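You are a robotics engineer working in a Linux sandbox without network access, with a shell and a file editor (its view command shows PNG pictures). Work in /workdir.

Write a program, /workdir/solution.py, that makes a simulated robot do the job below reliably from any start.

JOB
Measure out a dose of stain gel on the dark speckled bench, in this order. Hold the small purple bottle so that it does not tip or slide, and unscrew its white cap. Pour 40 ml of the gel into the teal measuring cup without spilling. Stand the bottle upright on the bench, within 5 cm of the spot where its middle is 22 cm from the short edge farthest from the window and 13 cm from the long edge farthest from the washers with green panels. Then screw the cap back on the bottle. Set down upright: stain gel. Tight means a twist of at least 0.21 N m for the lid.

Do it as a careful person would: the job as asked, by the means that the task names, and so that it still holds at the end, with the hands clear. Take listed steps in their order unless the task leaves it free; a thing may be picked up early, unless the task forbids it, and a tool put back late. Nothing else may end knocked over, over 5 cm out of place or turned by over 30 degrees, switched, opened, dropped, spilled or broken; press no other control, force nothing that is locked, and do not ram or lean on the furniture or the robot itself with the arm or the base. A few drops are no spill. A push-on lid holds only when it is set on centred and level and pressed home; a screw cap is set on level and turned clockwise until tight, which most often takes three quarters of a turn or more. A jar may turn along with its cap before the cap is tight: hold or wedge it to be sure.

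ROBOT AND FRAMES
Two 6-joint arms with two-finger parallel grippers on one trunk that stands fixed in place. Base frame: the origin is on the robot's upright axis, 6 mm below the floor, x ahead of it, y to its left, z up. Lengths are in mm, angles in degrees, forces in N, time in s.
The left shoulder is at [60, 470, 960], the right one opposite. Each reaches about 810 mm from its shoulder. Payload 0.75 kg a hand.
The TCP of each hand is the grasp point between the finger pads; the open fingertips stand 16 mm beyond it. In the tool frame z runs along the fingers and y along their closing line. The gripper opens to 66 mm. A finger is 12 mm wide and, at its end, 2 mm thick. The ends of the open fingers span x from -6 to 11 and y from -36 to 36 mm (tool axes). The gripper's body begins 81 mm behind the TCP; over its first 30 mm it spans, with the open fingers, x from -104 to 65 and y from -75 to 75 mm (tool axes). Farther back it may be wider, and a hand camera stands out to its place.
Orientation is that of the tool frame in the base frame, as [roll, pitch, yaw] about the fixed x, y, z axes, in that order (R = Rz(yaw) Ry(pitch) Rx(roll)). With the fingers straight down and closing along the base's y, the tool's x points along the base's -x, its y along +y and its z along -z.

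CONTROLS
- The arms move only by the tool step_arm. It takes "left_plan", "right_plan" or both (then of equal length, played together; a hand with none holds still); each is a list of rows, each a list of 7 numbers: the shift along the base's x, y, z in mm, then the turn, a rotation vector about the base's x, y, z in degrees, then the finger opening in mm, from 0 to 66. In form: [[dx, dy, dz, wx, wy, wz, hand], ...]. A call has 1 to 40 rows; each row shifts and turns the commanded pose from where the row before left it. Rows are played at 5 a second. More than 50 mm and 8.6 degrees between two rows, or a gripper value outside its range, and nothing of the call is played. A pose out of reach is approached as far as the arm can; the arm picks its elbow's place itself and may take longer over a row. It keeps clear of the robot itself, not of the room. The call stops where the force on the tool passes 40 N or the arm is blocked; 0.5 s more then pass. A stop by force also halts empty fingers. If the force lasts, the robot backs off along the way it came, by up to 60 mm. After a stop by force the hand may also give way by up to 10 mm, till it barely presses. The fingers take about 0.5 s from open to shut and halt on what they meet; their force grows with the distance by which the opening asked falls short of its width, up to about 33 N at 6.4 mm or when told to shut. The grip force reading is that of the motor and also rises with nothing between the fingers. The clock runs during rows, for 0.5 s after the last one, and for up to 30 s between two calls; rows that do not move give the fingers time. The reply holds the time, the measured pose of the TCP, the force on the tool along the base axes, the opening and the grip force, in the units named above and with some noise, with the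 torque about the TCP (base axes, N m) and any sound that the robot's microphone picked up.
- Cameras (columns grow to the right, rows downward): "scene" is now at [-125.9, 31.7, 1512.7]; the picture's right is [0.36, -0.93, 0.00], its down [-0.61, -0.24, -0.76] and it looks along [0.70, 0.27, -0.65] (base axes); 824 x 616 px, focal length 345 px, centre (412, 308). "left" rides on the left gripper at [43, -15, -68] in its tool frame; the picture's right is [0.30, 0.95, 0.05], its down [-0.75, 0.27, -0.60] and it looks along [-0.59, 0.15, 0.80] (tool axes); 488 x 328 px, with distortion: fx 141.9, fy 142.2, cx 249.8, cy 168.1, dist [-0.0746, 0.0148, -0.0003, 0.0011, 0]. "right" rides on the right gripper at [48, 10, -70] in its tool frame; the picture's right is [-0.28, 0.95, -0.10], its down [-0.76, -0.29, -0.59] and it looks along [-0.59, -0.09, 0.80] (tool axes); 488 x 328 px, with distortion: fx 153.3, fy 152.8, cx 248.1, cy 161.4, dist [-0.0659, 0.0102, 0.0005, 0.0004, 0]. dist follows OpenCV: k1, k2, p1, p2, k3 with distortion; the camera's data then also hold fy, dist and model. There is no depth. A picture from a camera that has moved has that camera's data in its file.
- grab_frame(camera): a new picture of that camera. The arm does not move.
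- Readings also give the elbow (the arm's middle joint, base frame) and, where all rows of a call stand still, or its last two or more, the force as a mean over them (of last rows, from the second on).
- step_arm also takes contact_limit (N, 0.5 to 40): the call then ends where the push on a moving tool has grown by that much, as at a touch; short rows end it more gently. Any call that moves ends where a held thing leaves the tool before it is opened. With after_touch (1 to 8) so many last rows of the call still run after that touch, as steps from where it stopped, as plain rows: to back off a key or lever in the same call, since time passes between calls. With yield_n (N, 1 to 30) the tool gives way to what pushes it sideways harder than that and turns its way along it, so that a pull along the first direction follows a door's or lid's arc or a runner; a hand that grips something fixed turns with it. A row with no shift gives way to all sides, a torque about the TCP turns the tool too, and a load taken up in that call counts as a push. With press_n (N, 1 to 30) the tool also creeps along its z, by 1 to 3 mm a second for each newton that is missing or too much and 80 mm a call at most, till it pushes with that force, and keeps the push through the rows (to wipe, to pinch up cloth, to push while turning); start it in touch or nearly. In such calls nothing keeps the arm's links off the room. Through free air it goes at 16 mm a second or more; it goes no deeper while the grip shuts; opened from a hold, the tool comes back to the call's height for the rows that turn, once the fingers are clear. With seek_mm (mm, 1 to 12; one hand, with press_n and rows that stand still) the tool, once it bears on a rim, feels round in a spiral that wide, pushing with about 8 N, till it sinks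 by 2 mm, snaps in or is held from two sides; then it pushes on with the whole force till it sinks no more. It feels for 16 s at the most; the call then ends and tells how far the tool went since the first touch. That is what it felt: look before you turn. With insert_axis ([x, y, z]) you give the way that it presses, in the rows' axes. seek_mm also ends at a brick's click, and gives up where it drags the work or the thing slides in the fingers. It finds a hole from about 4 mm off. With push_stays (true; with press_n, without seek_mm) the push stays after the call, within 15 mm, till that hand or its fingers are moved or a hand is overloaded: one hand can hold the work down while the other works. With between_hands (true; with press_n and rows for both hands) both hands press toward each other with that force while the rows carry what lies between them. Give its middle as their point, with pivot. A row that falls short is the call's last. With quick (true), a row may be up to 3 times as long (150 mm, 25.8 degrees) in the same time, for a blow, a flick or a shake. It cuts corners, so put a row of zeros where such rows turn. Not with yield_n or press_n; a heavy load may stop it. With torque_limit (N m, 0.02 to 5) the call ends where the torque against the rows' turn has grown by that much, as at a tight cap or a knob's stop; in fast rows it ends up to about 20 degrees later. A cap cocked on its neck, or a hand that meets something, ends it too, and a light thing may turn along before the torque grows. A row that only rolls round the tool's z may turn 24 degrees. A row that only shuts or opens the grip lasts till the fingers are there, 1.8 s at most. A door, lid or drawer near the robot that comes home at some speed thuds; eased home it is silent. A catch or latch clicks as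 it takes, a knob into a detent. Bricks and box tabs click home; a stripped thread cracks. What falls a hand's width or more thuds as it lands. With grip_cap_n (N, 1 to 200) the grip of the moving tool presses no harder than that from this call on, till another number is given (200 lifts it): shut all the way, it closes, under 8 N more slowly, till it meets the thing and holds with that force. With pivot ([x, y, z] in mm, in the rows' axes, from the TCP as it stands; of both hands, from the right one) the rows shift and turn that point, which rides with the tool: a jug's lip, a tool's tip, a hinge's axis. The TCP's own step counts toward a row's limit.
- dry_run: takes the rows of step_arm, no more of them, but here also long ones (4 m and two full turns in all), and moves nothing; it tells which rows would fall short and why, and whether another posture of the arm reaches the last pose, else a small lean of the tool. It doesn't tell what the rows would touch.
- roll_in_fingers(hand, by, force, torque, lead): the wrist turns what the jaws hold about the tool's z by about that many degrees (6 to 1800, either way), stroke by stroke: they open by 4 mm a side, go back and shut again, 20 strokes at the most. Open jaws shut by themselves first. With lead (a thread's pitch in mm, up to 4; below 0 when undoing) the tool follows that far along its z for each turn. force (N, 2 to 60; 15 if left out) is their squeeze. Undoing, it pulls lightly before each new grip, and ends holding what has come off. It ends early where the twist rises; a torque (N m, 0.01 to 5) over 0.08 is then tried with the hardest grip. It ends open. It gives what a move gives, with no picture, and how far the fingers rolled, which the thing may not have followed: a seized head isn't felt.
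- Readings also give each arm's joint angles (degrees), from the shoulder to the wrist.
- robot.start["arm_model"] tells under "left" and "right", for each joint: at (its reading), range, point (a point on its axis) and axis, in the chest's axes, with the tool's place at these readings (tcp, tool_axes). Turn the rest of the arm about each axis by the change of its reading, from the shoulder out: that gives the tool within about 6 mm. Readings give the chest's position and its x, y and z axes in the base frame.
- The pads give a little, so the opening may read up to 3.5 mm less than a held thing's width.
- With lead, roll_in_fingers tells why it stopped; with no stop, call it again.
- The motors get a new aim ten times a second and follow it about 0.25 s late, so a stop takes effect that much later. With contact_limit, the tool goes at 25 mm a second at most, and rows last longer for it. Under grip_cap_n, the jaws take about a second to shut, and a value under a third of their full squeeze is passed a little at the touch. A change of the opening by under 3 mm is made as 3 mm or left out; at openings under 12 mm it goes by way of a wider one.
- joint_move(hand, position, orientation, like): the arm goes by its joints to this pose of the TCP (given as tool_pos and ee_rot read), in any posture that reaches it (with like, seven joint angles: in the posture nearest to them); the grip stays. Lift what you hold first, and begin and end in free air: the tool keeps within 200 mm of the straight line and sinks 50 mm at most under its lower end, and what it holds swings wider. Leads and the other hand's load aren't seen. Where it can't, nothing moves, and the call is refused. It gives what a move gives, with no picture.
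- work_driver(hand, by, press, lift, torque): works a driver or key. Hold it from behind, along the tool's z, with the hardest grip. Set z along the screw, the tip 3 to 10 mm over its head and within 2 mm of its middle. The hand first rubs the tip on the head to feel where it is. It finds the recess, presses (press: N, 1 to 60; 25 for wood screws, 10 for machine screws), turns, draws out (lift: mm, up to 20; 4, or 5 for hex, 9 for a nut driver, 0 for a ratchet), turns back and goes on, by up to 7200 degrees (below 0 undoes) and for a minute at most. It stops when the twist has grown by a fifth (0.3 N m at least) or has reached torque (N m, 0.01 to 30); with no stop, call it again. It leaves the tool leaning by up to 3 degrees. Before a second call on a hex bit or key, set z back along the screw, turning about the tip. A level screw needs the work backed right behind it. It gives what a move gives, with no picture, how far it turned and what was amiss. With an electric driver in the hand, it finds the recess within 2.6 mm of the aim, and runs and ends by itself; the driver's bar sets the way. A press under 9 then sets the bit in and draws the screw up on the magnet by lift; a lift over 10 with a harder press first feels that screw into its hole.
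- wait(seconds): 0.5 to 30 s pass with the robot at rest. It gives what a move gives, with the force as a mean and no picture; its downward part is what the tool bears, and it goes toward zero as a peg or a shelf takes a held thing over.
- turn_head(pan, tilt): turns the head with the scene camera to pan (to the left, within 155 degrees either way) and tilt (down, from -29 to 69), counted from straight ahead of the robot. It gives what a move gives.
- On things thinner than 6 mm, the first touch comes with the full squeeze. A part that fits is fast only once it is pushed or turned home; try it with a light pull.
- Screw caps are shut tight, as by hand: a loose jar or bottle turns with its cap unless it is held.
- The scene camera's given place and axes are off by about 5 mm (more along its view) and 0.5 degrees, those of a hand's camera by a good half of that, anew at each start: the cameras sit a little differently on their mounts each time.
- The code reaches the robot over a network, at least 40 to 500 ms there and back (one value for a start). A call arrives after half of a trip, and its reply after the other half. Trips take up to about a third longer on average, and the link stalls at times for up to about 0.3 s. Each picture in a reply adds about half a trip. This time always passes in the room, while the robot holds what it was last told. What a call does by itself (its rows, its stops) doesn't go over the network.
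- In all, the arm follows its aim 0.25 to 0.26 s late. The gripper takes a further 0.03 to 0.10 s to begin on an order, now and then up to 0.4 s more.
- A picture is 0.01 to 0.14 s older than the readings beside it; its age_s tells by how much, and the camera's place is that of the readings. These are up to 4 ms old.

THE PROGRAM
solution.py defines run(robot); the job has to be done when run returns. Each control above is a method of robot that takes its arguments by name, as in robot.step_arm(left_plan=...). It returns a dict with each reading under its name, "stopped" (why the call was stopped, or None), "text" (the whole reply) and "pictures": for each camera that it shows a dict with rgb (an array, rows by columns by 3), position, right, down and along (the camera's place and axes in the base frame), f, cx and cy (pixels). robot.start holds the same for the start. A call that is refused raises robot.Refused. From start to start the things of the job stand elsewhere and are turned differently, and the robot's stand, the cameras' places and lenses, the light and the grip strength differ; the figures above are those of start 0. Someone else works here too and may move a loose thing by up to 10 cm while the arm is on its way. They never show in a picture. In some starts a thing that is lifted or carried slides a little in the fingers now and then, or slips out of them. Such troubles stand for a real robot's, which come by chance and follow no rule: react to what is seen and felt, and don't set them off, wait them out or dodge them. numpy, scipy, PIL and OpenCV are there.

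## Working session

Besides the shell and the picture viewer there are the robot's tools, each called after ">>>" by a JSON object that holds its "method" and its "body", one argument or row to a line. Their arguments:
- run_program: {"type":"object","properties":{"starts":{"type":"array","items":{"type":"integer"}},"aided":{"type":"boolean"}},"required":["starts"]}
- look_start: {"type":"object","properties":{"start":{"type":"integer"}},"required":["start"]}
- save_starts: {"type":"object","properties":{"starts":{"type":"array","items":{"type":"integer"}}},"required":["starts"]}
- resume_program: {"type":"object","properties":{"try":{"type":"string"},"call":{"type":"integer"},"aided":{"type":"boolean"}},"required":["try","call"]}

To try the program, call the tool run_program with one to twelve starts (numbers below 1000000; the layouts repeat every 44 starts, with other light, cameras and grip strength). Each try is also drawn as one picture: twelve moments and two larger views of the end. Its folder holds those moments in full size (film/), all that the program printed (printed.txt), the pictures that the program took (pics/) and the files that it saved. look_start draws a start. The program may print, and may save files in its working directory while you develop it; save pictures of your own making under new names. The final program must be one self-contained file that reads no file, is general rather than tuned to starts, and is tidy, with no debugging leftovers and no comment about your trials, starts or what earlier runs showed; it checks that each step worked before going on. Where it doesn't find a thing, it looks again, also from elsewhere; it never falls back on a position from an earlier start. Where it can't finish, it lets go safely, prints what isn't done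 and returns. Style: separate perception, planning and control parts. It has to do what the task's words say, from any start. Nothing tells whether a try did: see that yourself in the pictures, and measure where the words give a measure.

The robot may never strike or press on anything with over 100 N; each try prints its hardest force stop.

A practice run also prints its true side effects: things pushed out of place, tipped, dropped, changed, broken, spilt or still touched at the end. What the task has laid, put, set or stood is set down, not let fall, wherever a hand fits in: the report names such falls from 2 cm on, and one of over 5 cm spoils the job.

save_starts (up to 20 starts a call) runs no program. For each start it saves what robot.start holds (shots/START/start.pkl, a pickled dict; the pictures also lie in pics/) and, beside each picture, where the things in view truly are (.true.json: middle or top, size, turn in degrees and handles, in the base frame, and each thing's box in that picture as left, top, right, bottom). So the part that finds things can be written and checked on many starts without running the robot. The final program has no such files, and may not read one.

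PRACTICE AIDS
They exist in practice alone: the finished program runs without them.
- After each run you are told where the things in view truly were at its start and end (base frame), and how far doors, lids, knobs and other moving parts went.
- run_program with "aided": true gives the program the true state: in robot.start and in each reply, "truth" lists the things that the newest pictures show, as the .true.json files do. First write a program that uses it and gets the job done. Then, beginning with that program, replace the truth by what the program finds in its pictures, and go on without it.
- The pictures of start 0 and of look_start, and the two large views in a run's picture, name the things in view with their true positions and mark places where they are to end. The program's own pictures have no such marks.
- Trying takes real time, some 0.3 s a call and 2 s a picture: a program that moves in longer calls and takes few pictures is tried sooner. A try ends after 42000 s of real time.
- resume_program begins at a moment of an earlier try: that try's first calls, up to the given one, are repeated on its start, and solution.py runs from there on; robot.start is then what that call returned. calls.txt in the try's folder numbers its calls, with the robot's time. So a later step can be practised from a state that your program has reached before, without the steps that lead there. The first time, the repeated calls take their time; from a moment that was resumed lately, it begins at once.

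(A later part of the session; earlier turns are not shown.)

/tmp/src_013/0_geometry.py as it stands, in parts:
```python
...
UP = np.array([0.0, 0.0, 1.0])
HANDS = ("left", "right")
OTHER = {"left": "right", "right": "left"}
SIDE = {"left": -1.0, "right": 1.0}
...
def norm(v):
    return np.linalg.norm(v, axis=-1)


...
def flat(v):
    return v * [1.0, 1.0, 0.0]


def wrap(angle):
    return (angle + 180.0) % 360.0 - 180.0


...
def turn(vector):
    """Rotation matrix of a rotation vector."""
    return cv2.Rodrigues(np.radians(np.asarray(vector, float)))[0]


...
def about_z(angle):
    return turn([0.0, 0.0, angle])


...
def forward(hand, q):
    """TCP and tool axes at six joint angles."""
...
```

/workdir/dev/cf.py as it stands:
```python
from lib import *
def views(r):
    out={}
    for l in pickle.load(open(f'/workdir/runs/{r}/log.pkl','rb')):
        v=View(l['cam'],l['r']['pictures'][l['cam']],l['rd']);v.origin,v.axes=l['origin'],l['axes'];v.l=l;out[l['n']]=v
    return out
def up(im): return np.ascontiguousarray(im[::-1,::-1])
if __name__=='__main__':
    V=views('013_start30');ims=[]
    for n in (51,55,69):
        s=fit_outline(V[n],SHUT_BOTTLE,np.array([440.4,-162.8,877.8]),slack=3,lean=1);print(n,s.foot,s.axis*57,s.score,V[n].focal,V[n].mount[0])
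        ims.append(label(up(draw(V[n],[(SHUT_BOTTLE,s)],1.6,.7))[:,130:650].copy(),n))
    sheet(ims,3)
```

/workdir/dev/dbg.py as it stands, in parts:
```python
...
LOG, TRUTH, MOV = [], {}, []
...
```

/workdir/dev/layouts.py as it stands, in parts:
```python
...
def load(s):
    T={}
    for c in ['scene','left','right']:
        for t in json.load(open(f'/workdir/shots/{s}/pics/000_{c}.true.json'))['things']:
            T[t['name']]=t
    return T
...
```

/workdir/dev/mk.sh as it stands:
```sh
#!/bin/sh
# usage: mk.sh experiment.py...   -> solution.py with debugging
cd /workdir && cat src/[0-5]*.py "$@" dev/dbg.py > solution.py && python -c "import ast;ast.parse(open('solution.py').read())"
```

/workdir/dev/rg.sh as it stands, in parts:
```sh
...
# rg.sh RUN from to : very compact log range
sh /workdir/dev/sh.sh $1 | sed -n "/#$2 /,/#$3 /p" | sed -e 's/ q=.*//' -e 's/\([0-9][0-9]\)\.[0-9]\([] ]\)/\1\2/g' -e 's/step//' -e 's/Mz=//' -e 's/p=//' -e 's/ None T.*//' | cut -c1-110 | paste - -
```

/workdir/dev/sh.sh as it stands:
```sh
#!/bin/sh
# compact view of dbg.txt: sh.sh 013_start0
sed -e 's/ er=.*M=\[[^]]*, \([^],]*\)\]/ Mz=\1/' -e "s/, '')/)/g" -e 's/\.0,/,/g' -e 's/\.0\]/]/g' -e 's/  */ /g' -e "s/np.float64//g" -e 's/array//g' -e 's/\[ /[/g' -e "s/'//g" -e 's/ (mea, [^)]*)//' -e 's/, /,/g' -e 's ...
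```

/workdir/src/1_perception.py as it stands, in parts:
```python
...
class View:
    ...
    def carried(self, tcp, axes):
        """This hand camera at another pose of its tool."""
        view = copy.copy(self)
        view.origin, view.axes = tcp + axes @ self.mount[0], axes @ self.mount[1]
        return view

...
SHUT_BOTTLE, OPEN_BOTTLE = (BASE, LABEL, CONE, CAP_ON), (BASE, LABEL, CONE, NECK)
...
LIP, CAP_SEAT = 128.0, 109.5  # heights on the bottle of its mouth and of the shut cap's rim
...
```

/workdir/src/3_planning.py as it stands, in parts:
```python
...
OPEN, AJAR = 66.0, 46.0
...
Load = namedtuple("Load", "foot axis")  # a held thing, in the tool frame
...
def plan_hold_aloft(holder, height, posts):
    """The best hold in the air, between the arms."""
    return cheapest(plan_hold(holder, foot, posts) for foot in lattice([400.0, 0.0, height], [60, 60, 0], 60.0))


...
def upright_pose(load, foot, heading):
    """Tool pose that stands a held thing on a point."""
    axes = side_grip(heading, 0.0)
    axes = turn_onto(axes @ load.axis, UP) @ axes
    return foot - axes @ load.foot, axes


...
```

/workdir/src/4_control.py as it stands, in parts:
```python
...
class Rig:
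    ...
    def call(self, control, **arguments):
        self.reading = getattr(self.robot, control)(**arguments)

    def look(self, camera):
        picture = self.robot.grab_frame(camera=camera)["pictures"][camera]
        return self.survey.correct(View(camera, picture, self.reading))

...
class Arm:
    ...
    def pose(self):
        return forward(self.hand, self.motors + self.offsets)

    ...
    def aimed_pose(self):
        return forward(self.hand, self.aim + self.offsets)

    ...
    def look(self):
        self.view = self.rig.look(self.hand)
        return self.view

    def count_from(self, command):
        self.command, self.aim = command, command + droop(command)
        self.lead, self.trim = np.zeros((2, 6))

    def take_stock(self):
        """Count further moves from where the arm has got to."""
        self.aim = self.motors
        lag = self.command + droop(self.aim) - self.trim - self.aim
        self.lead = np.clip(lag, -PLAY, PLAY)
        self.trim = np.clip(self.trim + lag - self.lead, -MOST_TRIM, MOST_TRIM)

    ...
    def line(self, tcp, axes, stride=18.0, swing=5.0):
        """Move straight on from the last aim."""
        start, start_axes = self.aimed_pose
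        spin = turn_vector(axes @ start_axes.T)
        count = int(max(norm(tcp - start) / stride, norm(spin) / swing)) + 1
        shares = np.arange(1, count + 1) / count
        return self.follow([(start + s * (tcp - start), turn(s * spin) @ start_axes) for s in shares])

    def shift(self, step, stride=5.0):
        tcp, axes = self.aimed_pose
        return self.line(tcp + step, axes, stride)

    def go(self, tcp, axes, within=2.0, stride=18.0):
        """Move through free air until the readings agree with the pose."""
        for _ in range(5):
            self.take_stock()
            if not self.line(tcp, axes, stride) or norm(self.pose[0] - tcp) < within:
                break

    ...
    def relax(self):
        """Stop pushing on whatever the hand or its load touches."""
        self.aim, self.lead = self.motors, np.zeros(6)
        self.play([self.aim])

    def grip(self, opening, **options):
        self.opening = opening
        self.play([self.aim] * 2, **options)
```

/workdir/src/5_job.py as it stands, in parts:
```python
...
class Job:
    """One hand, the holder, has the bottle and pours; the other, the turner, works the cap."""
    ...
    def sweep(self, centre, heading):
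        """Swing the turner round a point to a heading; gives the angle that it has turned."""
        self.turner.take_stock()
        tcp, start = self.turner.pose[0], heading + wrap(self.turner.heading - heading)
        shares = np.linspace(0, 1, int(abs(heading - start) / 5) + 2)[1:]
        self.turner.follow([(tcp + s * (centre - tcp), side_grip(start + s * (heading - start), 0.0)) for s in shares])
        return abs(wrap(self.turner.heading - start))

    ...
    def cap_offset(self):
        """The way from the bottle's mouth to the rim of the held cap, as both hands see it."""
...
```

```bash
cd /workdir/dev && cat > zz.py <<'E'
from cf import *
run=sys.argv[1];a,b=int(sys.argv[2]),int(sys.argv[3])
M=[m for m in pickle.load(open(f'/workdir/runs/{run}/mov.pkl','rb')) if a<=m['n']<=b]
z0={h:M[0]['r'][h+'_tool_pos'][2] for h in HANDS}
print(run,' | '.join(f"{m['n']} e{forward(m['h'],m['aim'])[0][2]-forward(m['h'],m['q'])[0][2]:.0f} t{m['r'][m['h']+'_tool_pos'][2]-z0[m['h']]:.1f} h{m['r'][OTHER[m['h']]+'_tool_pos'][2]-z0[OTHER[m['h']]]:.1f} F{m['r'][m['h']+'_ft_force'][2]:.0f}/{m['r'][OTHER[m['h']]+'_ft_force'][2]:.0f} w{m['r'][m['h']+'_grip_width']}" for m in M))
E
for s in 0 2 13 23 30 39 41 4; do for n in $(grep -B1 "> cap_lifts" ../runs/014_start$s/dbg.txt | grep -o "#[0-9]*" | tr -d '#' | head -2); do python zz.py 014_start$s $((n-4)) $((n+1)); done; done
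```

```text
014_start0 96 e1 t0.0 h0.0 F3/1 w22.4 | 97 e1 t9.6 h0.0 F4/3 w22.4 | 98 e6 t9.6 h0.0 F-8/3 w22.4 | 99 e6 t16.1 h0.0 F-8/2 w22.4 | 100 e7 t20.6 h0.0 F-9/1 w22.4 | 101 e8 t54.5 h0.0 F-9/2 w22.4
014_start2 131 e0 t0.0 h0.0 F3/3 w21.8 | 132 e0 t5.9 h0.2 F4/2 w21.8 | 133 e6 t6.4 h0.2 F-9/2 w21.8 | 134 e7 t11.2 h0.2 F-10/2 w21.8 | 135 e9 t15.1 h0.2 F-11/3 w21.8 | 136 e7 t52.7 h0.3 F-10/2 w21.8
014_start13 131 e-0 t0.0 h0.0 F3/-1 w21.1 | 132 e-1 t-7.0 h-0.1 F4/-0 w21.1 | 133 e8 t-8.7 h-0.1 F-10/0 w21.1 | 134 e10 t-4.7 h-0.1 F-10/-1 w21.1 | 135 e8 t2.4 h-0.1 F-11/-0 w21.1 | 136 e10 t35.4 h-0.1 F-10/0 w21.1
014_start23 133 e-7 t0.0 h0.0 F4/-8 w22.0 | 134 e8 t-2.0 h0.0 F-9/-8 w21.8 | 135 e11 t0.5 h0.0 F-9/-8 w21.8 | 136 e11 t6.8 h0.0 F-9/-8 w21.8 | 137 e-1 t1.4 h-0.1 F5/-8 w21.8 | 138 e0 t1.2 h-0.1 F0/-7 w21.8
014_start23 143 e2 t0.0 h0.0 F5/-8 w20.2 | 144 e6 t-0.1 h0.0 F-4/-7 w20.2 | 145 e12 t0.3 h0.5 F-8/-8 w20.2 | 146 e18 t0.3 h0.5 F-10/-7 w20.0 | 147 e-2 t1.6 h1.4 F7/-8 w20.2 | 148 e-0 t1.6 h1.4 F3/-6 w20.2
014_start30 127 e-2 t0.0 h0.0 F4/-6 w21.0 | 128 e6 t-0.2 h0.0 F-7/-7 w21.0 | 129 e12 t0.1 h0.0 F-9/-6 w21.0 | 130 e14 t3.8 h0.0 F-9/-7 w21.0 | 131 e1 t-1.4 h0.0 F4/-6 w21.0 | 132 e1 t-1.9 h0.0 F1/-6 w21.0
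014_start30 137 e0 t0.0 h0.0 F3/-5 w19.9 | 138 e4 t2.3 h1.1 F-7/-5 w19.9 | 139 e10 t2.4 h1.1 F-10/-6 w19.9 | 140 e10 t7.8 h1.2 F-9/-6 w19.9 | 141 e-5 t5.4 h1.0 F6/-6 w19.9 | 142 e-0 t5.6 h1.1 F1/-7 w19.9
014_start39 100 e1 t0.0 h0.0 F1/1 w46.0 | 101 e1 t0.6 h-0.3 F2/1 w21.6 | 102 e-1 t-6.0 h-0.6 F2/0 w21.6 | 103 e2 t-1.8 h-0.6 F-7/1 w21.6 | 104 e4 t2.0 h-0.6 F-11/1 w21.6 | 105 e4 t37.4 h-0.6 F-10/0 w21.6
014_start41 157 e-1 t0.0 h0.0 F4/-4 w21.1 | 158 e7 t-0.8 h0.0 F-7/-3 w21.1 | 159 e11 t0.6 h0.0 F-8/-4 w21.1 | 160 e15 t3.3 h0.0 F-8/-4 w21.1 | 161 e-0 t0.0 h0.0 F5/-4 w21.1 | 162 e-1 t1.0 h0.0 F1/-3 w21.1
014_start41 166 e1 t0.0 h0.0 F4/-3 w19.8 | 167 e6 t0.3 h0.1 F-8/-5 w19.8 | 168 e11 t0.7 h0.5 F-8/-6 w19.8 | 169 e14 t4.1 h0.5 F-10/-5 w19.8 | 170 e-4 t3.8 h0.1 F7/-4 w19.8 | 171 e0 t3.7 h0.1 F1/-4 w19.8
014_start4 96 e-0 t0.0 h0.0 F3/-0 w21.6 | 97 e-2 t1.3 h0.2 F2/-0 w21.2 | 98 e5 t2.3 h0.2 F-8/-0 w21.2 | 99 e7 t6.3 h0.4 F-10/-1 w21.2 | 100 e8 t11.6 h0.4 F-9/-0 w21.2 | 101 e7 t47.9 h0.5 F-10/-0 w21.2
```

```bash
cd /workdir/dev && for s in 0 2 13 23 39 41; do for n in $(grep -B1 "> seat_cap" ../runs/014_start$s/dbg.txt | grep -o "#[0-9]*" | tr -d '#' | head -2); do grep "> cap_offset" ../runs/014_start$s/dbg.txt | cut -c13- | tr '\n' ' '; echo; python zz.py 014_start$s $((n-6)) $((n+3)); done; sh sh.sh 014_start$s | sed -n '/seat_cap/,/> tighten/p' | grep -B1 "> stroke" | grep -o -E "Mz=[-0-9.]*|stroke [0-9]*" | tr '\n' ' '; echo; echo; done
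```

```text
 [-0.1  2.3 22.7]   [ 0.9  0.9 13.6]   [ 0.8 -0.   8.5]  
014_start0 184 e-4 t0.0 h0.0 F6/1 w22.4 | 185 e-1 t-7.4 h0.0 F4/0 w22.4 | 186 e-1 t-12.6 h0.0 F4/0 w22.4 | 187 e-2 t-16.6 h0.0 F6/0 w22.4 | 188 e-4 t-19.2 h0.2 F6/0 w22.4 | 189 e-9 t-19.4 h0.1 F7/1 w22.4 | 190 e0 t-19.4 h0.1 F-1/2 w22.4 | 191 e-3 t-23.3 h0.3 F5/1 w22.4 | 192 e-1 t-22.8 h0.7 F1/1 w22.1
Mz=0.3 stroke 35 Mz=0.29 stroke 34 Mz=0.32 stroke 35 Mz=0.32 stroke 34 Mz=0.3 stroke 34 Mz=0.29 stroke 34 Mz=0.62 stroke 34 Mz=0.72 stroke 29 

 [ 3.4  5.1 18.7]   [ 0.8  0.4 13.1]   [-0.8  0.4  6.6]  
014_start2 227 e-0 t0.0 h0.0 F6/0 w21.5 | 228 e1 t-6.1 h0.0 F6/-0 w21.5 | 229 e0 t-10.8 h0.0 F7/-0 w21.5 | 230 e1 t-16.5 h-0.2 F5/1 w21.5 | 231 e-4 t-17.0 h-0.2 F8/0 w21.5 | 232 e-9 t-17.1 h-0.3 F10/-1 w21.5 | 233 e0 t-17.3 h-0.3 F1/0 w21.5 | 234 e-3 t-17.6 h-0.1 F5/0 w21.5 | 235 e0 t-17.8 h-0.1 F-0/1 w21.5
Mz=0.43 stroke 65 Mz=0.42 stroke 65 Mz=0.37 stroke 65 Mz=0.82 stroke 64 Mz=0.86 stroke 30 

 [ 1.   2.8 19.1]   [ 0.5 -0.5 12. ]   [ 1.4 -0.6 11.3]   [-1.  -0.1  3.2]   [ 2.2  3.  22.4]   [-0.1  1.1 22.5]   [-1.1 -0.1  5.6]  
014_start13 252 e3 t0.0 h0.0 F6/-1 w21.1 | 253 e1 t-2.9 h0.0 F6/0 w21.1 | 254 e1 t-7.2 h0.0 F6/-1 w21.1 | 255 e1 t-12.1 h0.2 F4/0 w21.1 | 256 e-4 t-12.2 h0.0 F8/-0 w21.1 | 257 e-9 t-12.3 h-0.1 F10/0 w21.1 | 258 e-0 t-12.2 h-0.1 F2/-0 w21.1 | 259 e-3 t-11.3 h0.0 F4/0 w21.1 | 260 e-0 t-11.2 h0.0 F1/1 w21.1
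Mz=0.35 stroke 19 Mz=0.3 stroke 20 Mz=0.31 stroke 20 Mz=0.35 stroke 20 Mz=0.33 stroke 20 Mz=0.34 stroke 20 Mz=0.34 stroke 20 Mz=0.34 stroke 20 Mz=0.37 stroke 20 Mz=0.36 stroke 20 Mz=0.43 stroke 20 Mz=0.65 stroke 19 Mz=0.64 stroke 20 

 [-2.8 -0.1 24.8]   [ 0.1 -2.2 11.7]   [1.9 1.  2. ]   [ 2.3 -2.5  2.4]   [-2.   3.   2.9]   [-1.5  1.9  0.6]   [-1.7 -1.8  0.7]  
014_start23 263 e-2 t0.0 h0.0 F8/1 w21.6 | 264 e-5 t-1.9 h-2.1 F9/1 w21.6 | 265 e-8 t-3.6 h-4.0 F10/1 w21.6 | 266 e-11 t-6.4 h-6.6 F11/-1 w21.6 | 267 e-13 t-9.0 h-9.4 F13/-2 w21.6 | 268 e-16 t-10.9 h-11.4 F14/-4 w21.6 | 269 e0 t-11.0 h-11.4 F0/-1 w21.6 | 270 e-5 t-10.8 h-10.7 F6/-4 w21.6 | 271 e0 t-11.0 h-10.8 F2/-2 w21.6
Mz=0.43 stroke 66 Mz=0.39 stroke 65 Mz=0.44 stroke 65 Mz=0.37 stroke 65 Mz=0.56 stroke 65 Mz=0.48 stroke 66 Mz=0.56 stroke 65 Mz=0.71 stroke 65 Mz=0.78 stroke 29 

 [-5.9  5.2 20.4]   [-0.3 -1.7 10.1]   [ 0.9 -1.9  8.5]   [-0.4 -0.9  2.2]  
014_start39 192 e2 t0.0 h0.0 F7/4 w21.3 | 193 e-1 t-2.2 h-2.5 F7/2 w21.3 | 194 e-3 t-4.7 h-4.6 F8/1 w21.3 | 195 e-6 t-6.8 h-6.3 F10/0 w21.3 | 196 e-9 t-9.2 h-9.2 F11/-2 w21.3 | 197 e-10 t-12.8 h-12.7 F12/-1 w21.3 | 198 e0 t-13.0 h-12.8 F2/-0 w21.3 | 199 e-5 t-8.7 h-11.7 F6/-2 w21.3 | 200 e-0 t-8.7 h-11.7 F3/-1 w21.3


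 [-2.4  1.6 24.9]   [ 0.   0.2 13.8]   [-0.1  0.3  5. ]  
014_start41 332 e1 t0.0 h0.0 F5/6 w17.3 | 333 e-2 t-2.5 h-2.3 F6/2 w17.3 | 334 e-5 t-4.5 h-4.4 F7/2 w17.3 | 335 e-1 t-13.4 h-4.4 F6/2 w17.3 | 336 e0 t-19.5 h-4.2 F6/3 w17.6 | 337 e-4 t-19.6 h-4.4 F8/1 w17.3 | 338 e1 t-20.6 h-5.5 F-2/1 w17.3 | 339 e-5 t-14.2 h-7.1 F5/0 w17.6 | 340 e-1 t-13.6 h-6.6 F2/3 w17.6
Mz=0.55 stroke 64 Mz=0.45 stroke 65 Mz=0.45 stroke 65 Mz=0.76 stroke 65 Mz=0.8 stroke 30 
```

```bash
cd /workdir && grep -n "seek_mm" dev/*.py | cut -c1-260; for s in 39 23; do sh dev/sh.sh 014_start$s | sed -n '/> stand_at_goal/,/> seat_cap/p' | grep -v "^> track" | sed -n '/present_bottle/,$p' | sed -e 's/ q=.*//' -e 's/step//' -e 's/ None T.*//' -e 's/ Mz.*//' | cut -c1-120 | head -28 | paste - -; done; head -c 600 runs/014_start39/calls.txt
```

```text
> present_bottle True 	 #176 15 l p=[450 53.8 1123.1] e=[2 5.6 -7.7]
 #177 1 l p=[447.5 47.6 1128.5] e=[-0.6 -0.6 -2.3]	 #178 2 l p=[446.7 46.9 1099.5] e=[-1.4 -1.4 3.7]
 #179 look left (sta,[461,0,989],-112,0) (lid,[443,48,1093],-123,2)	> check_cap
 #180 7 l p=[459 2.2 1088.3] e=[-3.2 0.9 -2.1]	 #181 look right (sta,[461,0,989],-112,0) (lid,[455,4,1082],-123,1)
 #182 look left (sta,[461,0,989],-112,0) (lid,[455,4,1082],-123,1)	> cap_offset [-5.9 5.2 20.4] 
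 #183 4 l p=[464.7 -4.8 1079 ] e=[-0.2 -1.8 0.1]	 #184 look right (sta,[461,0,989],-112,0) (lid,[461,-3,1073],-124,1)
 #185 look left (sta,[461,0,989],-112,0) (lid,[461,-3,1073],-124,1)	> cap_offset [-0.3 -1.7 10.1] 
 #186 2 l p=[465.8 -5.1 1078.3] e=[0.8 -2 3.4]	 #187 look right (sta,[461,0,989],-112,0) (lid,[462,-3,1072],-123,1)
 #188 look left (sta,[461,0,989],-112,0) (lid,[462,-3,1072],-123,1)	> cap_offset [0.9 -1.9 8.5] 
 #189 1 l p=[464.7 -4.3 1071.3] e=[-0.1 -1 -4.5]	 #190 look right (sta,[461,0,989],-112,0) (lid,[461,-2,1065],-123,2)
 #191 look left (sta,[461,0,989],-112,0) (lid,[461,-2,1065],-123,2)	> cap_offset [-0.4 -0.9 2.2] 
 #192 3 l p=[463.5 -3.4 1068.5] e=[-1.3 -0.2 -2.3]	 #193 3 l p=[463.8 -3.5 1066.3] e=[-1 -0.3 0.5]
 #194 3 l p=[463.6 -3.5 1063.9] e=[-1.2 -0.2 3 ]	 #195 3 l p=[463.8 -3.6 1061.8] e=[-1 -0.3 6 ]
 #196 3 l p=[463.2 -3.1 1059.4] e=[-1.6 0.1 8.6]	 #197 3 l p=[463 -2.8 1055.9] e=[-1.8 0.4 10.1]
> present_bottle True 	 #237 15 l p=[445.9 51.7 1145.1] e=[-2.5 1.8 9.3]
 #238 1 l p=[446.7 48.8 1135.3] e=[-1.7 -1.1 -0.4]	 #239 2 l p=[449.3 48 1102.9] e=[0.9 -1.9 2.2]
 #240 look left (sta,[465,0,993],-95,1) (lid,[452,49,1104],-42,3)	> check_cap
 #241 7 l p=[458.4 0.4 1082.7] e=[-1.7 0.2 -6.5]	 #242 1 l p=[459.5 -1.5 1090.3] e=[-0.6 -1.7 1 ]
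 #243 look right (sta,[465,0,993],-95,1) (lid,[462,0,1092],-42,1)	 #244 look left (sta,[465,0,993],-95,1) (lid,[462,-1,1092],-42,1)
> cap_offset [-2.8 -0.1 24.8] 	 #245 4 l p=[462.1 -3.7 1077.6] e=[-0.2 -2.4 1.2]
 #246 look right (sta,[465,0,993],-95,1) (lid,[465,-2,1079],-42,1)	 #247 look left (sta,[465,0,993],-95,1) (lid,[465,-2,1079],-42,1)
> cap_offset [0.1 -2.2 11.7] 	 #248 2 l p=[463.8 -1.6 1068.3] e=[1.8 -0.1 -3.7]
 #249 look right (sta,[465,0,993],-95,1) (lid,[466,0,1070],-42,1)	 #250 look left (sta,[465,0,993],-95,1) (lid,[466,0,1070],-42,1)
> cap_offset [1.9 1 2 ] 	 #251 1 l p=[462.8 -0.4 1065.6] e=[0.9 2.2 -3.7]
 #252 look right (sta,[464,0,992],-95,1) (lid,[464,1,1068],-42,1)	 #253 look left (sta,[464,0,992],-95,1) (lid,[464,1,1068],-42,1)
> cap_offset [2.3 -2.5 2.4] 	 #254 1 l p=[458.4 2.2 1063.2] e=[-2.1 0 -3 ]
 #255 look right (sta,[463,2,990],-95,1) (lid,[461,3,1065],-42,1)	 #256 look left (sta,[463,2,990],-95,1) (lid,[461,4,1065],-42,1)
> cap_offset [-2 3 2.9] 	 #257 1 l p=[459.9 0.7 1062.4] e=[-0.4 1.5 -0.9]
1 1.1 s wait
2 4.0 s step_arm
3 5.4 s joint_move
4 8.9 s step_arm
5 10.3 s joint_move
6 11.5 s turn_head
7 11.5 s grab_frame
8 12.9 s turn_head
9 12.9 s grab_frame
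10 14.5 s turn_head
11 14.6 s grab_frame
12 16.0 s turn_head
13 16.0 s grab_frame
14 17.5 s turn_head
15 17.6 s grab_frame
16 19.9 s grab_frame
17 24.8 s step_arm
18 24.8 s grab_frame
19 28.0 s step_arm
20 28.1 s grab_frame
21 31.0 s step_arm
22 31.1 s grab_frame
23 33.7 s step_arm
24 33.8 s grab_frame
25 36.3 s step_arm
26 36.4 s grab_frame
27 39.4 s step_arm
28 39.5 s grab_frame
29 44.3 s step_arm
30 46.4 s turn_head
31 46.4 s gra
```

```bash
cd /workdir/dev && cat > res.py <<'E'
# res.py RUN CALL -> /tmp/state.py with restore(robot)
from cf import *
import re,base64,zlib
run,n=sys.argv[1],int(sys.argv[2])
M=[m for m in pickle.load(open(f'/workdir/runs/{run}/mov.pkl','rb')) if m['n']<=n+1]
S=pickle.load(open(f'/workdir/runs/{run}/survey.pkl','rb'));arms={}
L=lambda x:np.asarray(x).tolist()
for h in HANDS:
    m=[m for m in M if m['h']==h and m['n']<=n][-1];ld=[m for m in M if m['h']==h][-1]['load']
    lk=[v.l for k,v in views(run).items() if k<=n][-1]
    if lk['n']>[m for m in M if m['h']==h][-1]['n']: ld=lk['loads'][h]
    w=m['r'][h+'_grip_width']
    arms[h]=dict(command=L(m['cmd']),aim=L(m['aim']),lead=L(m['lead']),trim=L(m['trim']),load=ld and L(ld),opening=0. if m['r'][h+'_grasp_force']>8 else 46. if w<50 else 66.)
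open('/tmp/state.py','w').write(f'''
def restore(robot):
    job=Job(robot);sv=job.rig.survey
    sv.state=np.array({L(S['state'])});sv.slots={{k:np.array(v) for k,v in { {k:L(v) for k,v in S['slots'].items()} }.items()}};sv.guess=sv.state.copy();sv.doubt=np.full(len(sv.state),.05)
    for h,a in {arms}.items():
        A=job.rig.arms[h];A.command,A.aim,A.lead,A.trim=(np.array(a[k]) for k in ('command','aim','lead','trim'));A.opening=a['opening'];A.load=a['load'] and Load(*np.array(a['load']))
    return job
''')
E
python res.py 014_start39 179; grep -E "plan_at_goal" ../runs/014_start39/dbg.txt | tail -2; python - <<'E'
from cf import *
for h in HANDS: print(plan_hold_aloft(h,925.,np.array([[2000,0,0,1.]])))
E
cat > e9.py <<'E'

def centre_cap(job, axes, bias, gap=11):
    T = job.turner
    for _ in range(5):
        offset = job.cap_offset()
        if norm(flat(offset - bias)) < 1.3 and abs(offset[2] - gap) < 5: break
        T.take_stock(); T.line(T.pose[0] - offset + bias + gap * UP, axes, stride=4)
    return offset

def run(robot):
    job = restore(robot); job.holder, job.turner = H, T = job.rig.arms['right'], job.rig.arms['left']
    job.scene.shapes['bottle'] = OPEN_BOTTLE
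    heading = T.heading; rel = lambda: T.carried[0][2] - H.carried[0][2]
    low = about_z(heading) @ [0, SIDE[H.hand], 0]; fwd = about_z(heading)[:, 0]
    for mode, b in [('seek', 2.5 * low), ('seek', 2.5 * fwd), ('tilt', 0 * fwd), ('tilt', 2.5 * fwd), ('tilt', -2.5 * fwd), ('tilt', -2.5 * low), ('tilt', 2.5 * low)]:
        foot, axis = H.carried
        tcp, axes = upright_pose(T.load, foot + (LIP + 18) * axis, heading)
        T.go(tcp, axes, within=4, stride=8)
        offset = centre_cap(job, axes, b); zero = rel() - offset[2]; out = []
        if mode == 'seek':
            T.shift(-(offset[2] - 1) * UP, stride=2)
            job.rig.call('step_arm', left_plan=[[0] * 7] * 10, press_n=5, seek_mm=6, insert_axis=[0, 0, -1])
            print(job.rig.reading['text'].split('\n')[-1][:250], job.rig.reading['stopped']); T.count_from(T.motors); out.append(rel() - zero)
        else:
            rim = T.aimed_pose[0] + axes @ T.load.foot - offset[2] * UP
            for aside, z, lean in ((4, offset[2], 14), (4, -5, 14), (-10, -9, 14), (-10, -13, 0), (0, -20, 0), (0, -28, 0)):
                R = turn(lean * np.cross(UP, low)) @ axes
                T.line(rim + aside * low + z * UP - R @ T.load.foot, R, stride=1.5, swing=2); out.append(rel() - zero)
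        print(mode, (offset @ about_z(heading)).round(1), np.round(out, 1), T.width)
        T.take_stock(); T.shift((22 - out[-1]) * UP, stride=4)
E
cd .. && sh dev/mk.sh /tmp/state.py dev/e9.py
```

```text
> plan_at_goal (239.64 [ 332.6 -473.4  880.6] 49.29 -83.88 -58.88 -83.88) 
> plan_at_goal (0.08 [ 348.6 -501.1  880.6] 33.85) 
Hold(cost=np.float64(0.04733794385823267), foot=array([460.,   0., 925.]), heading=np.float64(-94.60009566626329), low=np.float64(24.60009566626328), high=np.float64(89.60009566626329), outer=np.float64(89.60009566626329))
Hold(cost=np.float64(0.04733794385823267), foot=array([460.,   0., 925.]), heading=np.float64(89.60009566626329), low=np.float64(-94.60009566626329), high=np.float64(-29.60009566626328), outer=np.float64(-94.60009566626329))
```

>>> {"method": "resume_program", "body": {
  "try": "014_start39",
  "call": 179,
  "aided": true
}}

```text
start 39: the program crashed; ended at 289 s after 0 calls; force stops 0; side effects: stain bottle is still touched; stain bottle/cap is still touched; picture: runs/015_start39/film.png
truly, at the start (base frame, mm): stain gel bottle middle [490.0, -487.0, 942.0], turned -178.0 degrees; measuring cup middle [403.0, -690.0, 916.0], turned -161.0 degrees; lid middle [490.0, -487.0, 999.0], turned -178.0 degrees
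truly, at the end (base frame, mm): stain gel bottle middle [461.0, 0.0, 989.0], turned -112.0 degrees; measuring cup middle [403.0, -690.0, 916.0], turned -161.0 degrees; folding bench top top [693.0, -1144.0, 879.0], turned -84.0 degrees; lid middle [443.0, 48.0, 1093.0], turned -123.0 degrees; yellow cleaning cloth middle [610.0, -376.0, 879.0], its own corners [[516.0, -466.0, 880.0], [712.0, -451.0, 880.0], [702.0, -292.0, 879.0], [506.0, -308.0, 879.0]], 100% lying open
truly, parts that move: blank card drawer slides from 0 (shut) to 300 (open) mm: 0 at the start, 0 to 0 on the way, 0 at the end
Traceback (most recent call last):
  File "solution.py", line 1782, in <module>
    for _n in 'find_upright gel_level plan_peek plan_at_goal track find_bench_corner next_tilt'.split(): _trace(globals(), _n)
                                                                                                         ~~~~~~^^^^^^^^^^^^^^^
  File "solution.py", line 1777, in _trace
    f = owner[name] if isinstance(owner, dict) else getattr(owner, name)
        ~~~~~^^^^^^
KeyError: 'next_tilt'
```

```bash
cd /workdir && sed -i 's/find_bench_corner next_tilt/find_bench_corner plan_tilt content_after window_heading/' dev/dbg.py && sh dev/mk.sh /tmp/state.py dev/e9.py && python -c "
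import runpy,os;os.chdir('/tmp');runpy.run_path('/workdir/solution.py')"
```

```text
(no output)
```

>>> {"method": "resume_program", "body": {
  "try": "014_start39",
  "call": 179,
  "aided": true
}}

```text
start 39: the program ran to its end; ended at 429 s after 121 calls; force stops 0; side effects: stain bottle is still touched; stain bottle/cap is still touched; picture: runs/016_start39/film.png
truly, at the start (base frame, mm): stain gel bottle middle [490.0, -487.0, 942.0], turned -178.0 degrees; measuring cup middle [403.0, -690.0, 916.0], turned -161.0 degrees; lid middle [490.0, -487.0, 999.0], turned -178.0 degrees
truly, at the end (base frame, mm): stain gel bottle middle [461.0, -4.0, 967.0], turned -113.0 degrees; measuring cup middle [403.0, -690.0, 916.0], turned -161.0 degrees; folding bench top top [693.0, -1144.0, 879.0], turned -84.0 degrees; lid middle [463.0, -7.0, 1047.0], turned -123.0 degrees; yellow cleaning cloth middle [610.0, -376.0, 879.0], its own corners [[516.0, -466.0, 880.0], [712.0, -451.0, 880.0], [702.0, -292.0, 879.0], [506.0, -308.0, 879.0]], 100% lying open
stopped in row 10 (left hand): it sank and bears again, or is held from two sides; the commanded pose is now the measured one stopped in row 10 (left hand): it sank and bears again, or is held from two sides; the commanded pose is now the measured one
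seek [ 0.4  2.3 11.4] [1.7] 21.3
stopped in row 10 (left hand): it sank and bears again, or is held from two sides; the commanded pose is now the measured one stopped in row 10 (left hand): it sank and bears again, or is held from two sides; the commanded pose is now the measured one
seek [ 3.7  0.7 11.2] [4.] 21.3
tilt [ 0.1 -0.  10.6] [  9.3   0.5  -7.5 -12.6 -14.4 -14.6] 21.6
tilt [ 3.7  0.3 12.1] [11.5  1.4  1.6  1.1  1.4  1.3] 21.3
tilt [-1.8  0.   8.1] [ 11.7   2.2   1.2  -6.4 -14.9 -14.9] 21.3
tilt [ 0.7 -2.  11. ] [  9.5  -3.8  -6.7 -13.4 -14.7 -14.4] 21.6
tilt [-1.1  2.5  9.3] [ 10.   -0.8  -3.8 -12.4 -15.2 -15. ] 21.3
```

```bash
cd /workdir/dev && python res.py 014_start11 99 && cat > e10.py <<'E'

def run(robot):
    job = restore(robot); job.holder, job.turner = H, T = job.rig.arms['right'], job.rig.arms['left']
    def see(tag):
        T.look(); b, c = TRUTH['stain gel bottle'], TRUTH['lid']
        print(tag, np.array(c['centre']) - b['centre'], 'yaw', wrap(c['yaw'] - b['yaw']), 'tilt', b['tilt'], c['tilt'], 'w', T.width, T.pose[0], [l for l in job.rig.reading['text'].split('\n') if 'sound' in l or 'hear' in l])
    low = T.heading; c = T.pose[0]; see('gripped')
    job.sweep(c, low + 65); see('turned')
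    T.relax(); T.grip(AJAR); see('released')
    job.sweep(c, low); see('back')
    T.grip(0.0, grip_cap_n=200); see('gripped')
    T.take_stock(); T.shift(35 * UP); see('pulled')
E
cd .. && sh dev/mk.sh /tmp/state.py dev/e10.py
```

```text
(no output)
```

>>> {"method": "resume_program", "body": {
  "try": "014_start11",
  "call": 99,
  "aided": true
}}

```text
start 11: the program ran to its end; ended at 200 s after 13 calls; force stops 0; side effects: stain bottle is still touched; stain bottle/cap is still touched; picture: runs/017_start11/film.png
truly, at the start (base frame, mm): stain gel bottle middle [456.0, -539.0, 943.0], turned -11.0 degrees; measuring cup middle [425.0, -678.0, 917.0], turned -81.0 degrees; lid middle [456.0, -539.0, 1001.0], turned 63.0 degrees
truly, at the end (base frame, mm): stain gel bottle middle [456.0, 13.0, 985.0], turned 120.0 degrees; measuring cup middle [425.0, -678.0, 917.0], turned -81.0 degrees; folding bench top top [703.0, -1129.0, 879.0], turned -94.0 degrees; lid middle [457.0, 13.0, 1076.0], turned 154.0 degrees
truly, parts that move: blank card drawer slides from 0 (shut) to 300 (open) mm: 36.7 at the start, 36.7 to 36.7 on the way, 36.7 at the end
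gripped [ 1.  2. 60.] yaw -31.0 tilt 1 1 w 23.8 [ 447.    18.6 1047.9] []
turned [ 1.  2. 62.] yaw 35.0 tilt 1 2 w 23.8 [ 445.8   15.7 1050.3] []
released [ 0.  1. 59.] yaw 34.0 tilt 1 1 w 45.8 [ 445.8   15.3 1051. ] []
back [ 0.  1. 59.] yaw 34.0 tilt 1 1 w 45.8 [ 446.7   18.  1046.5] []
gripped [ 1.  1. 60.] yaw 35.0 tilt 1 1 w 23.8 [ 447.2   18.9 1046.1] []
pulled [ 1.  0. 91.] yaw 34.0 tilt 1 1 w 23.8 [ 447.8   17.8 1077.9] []
```

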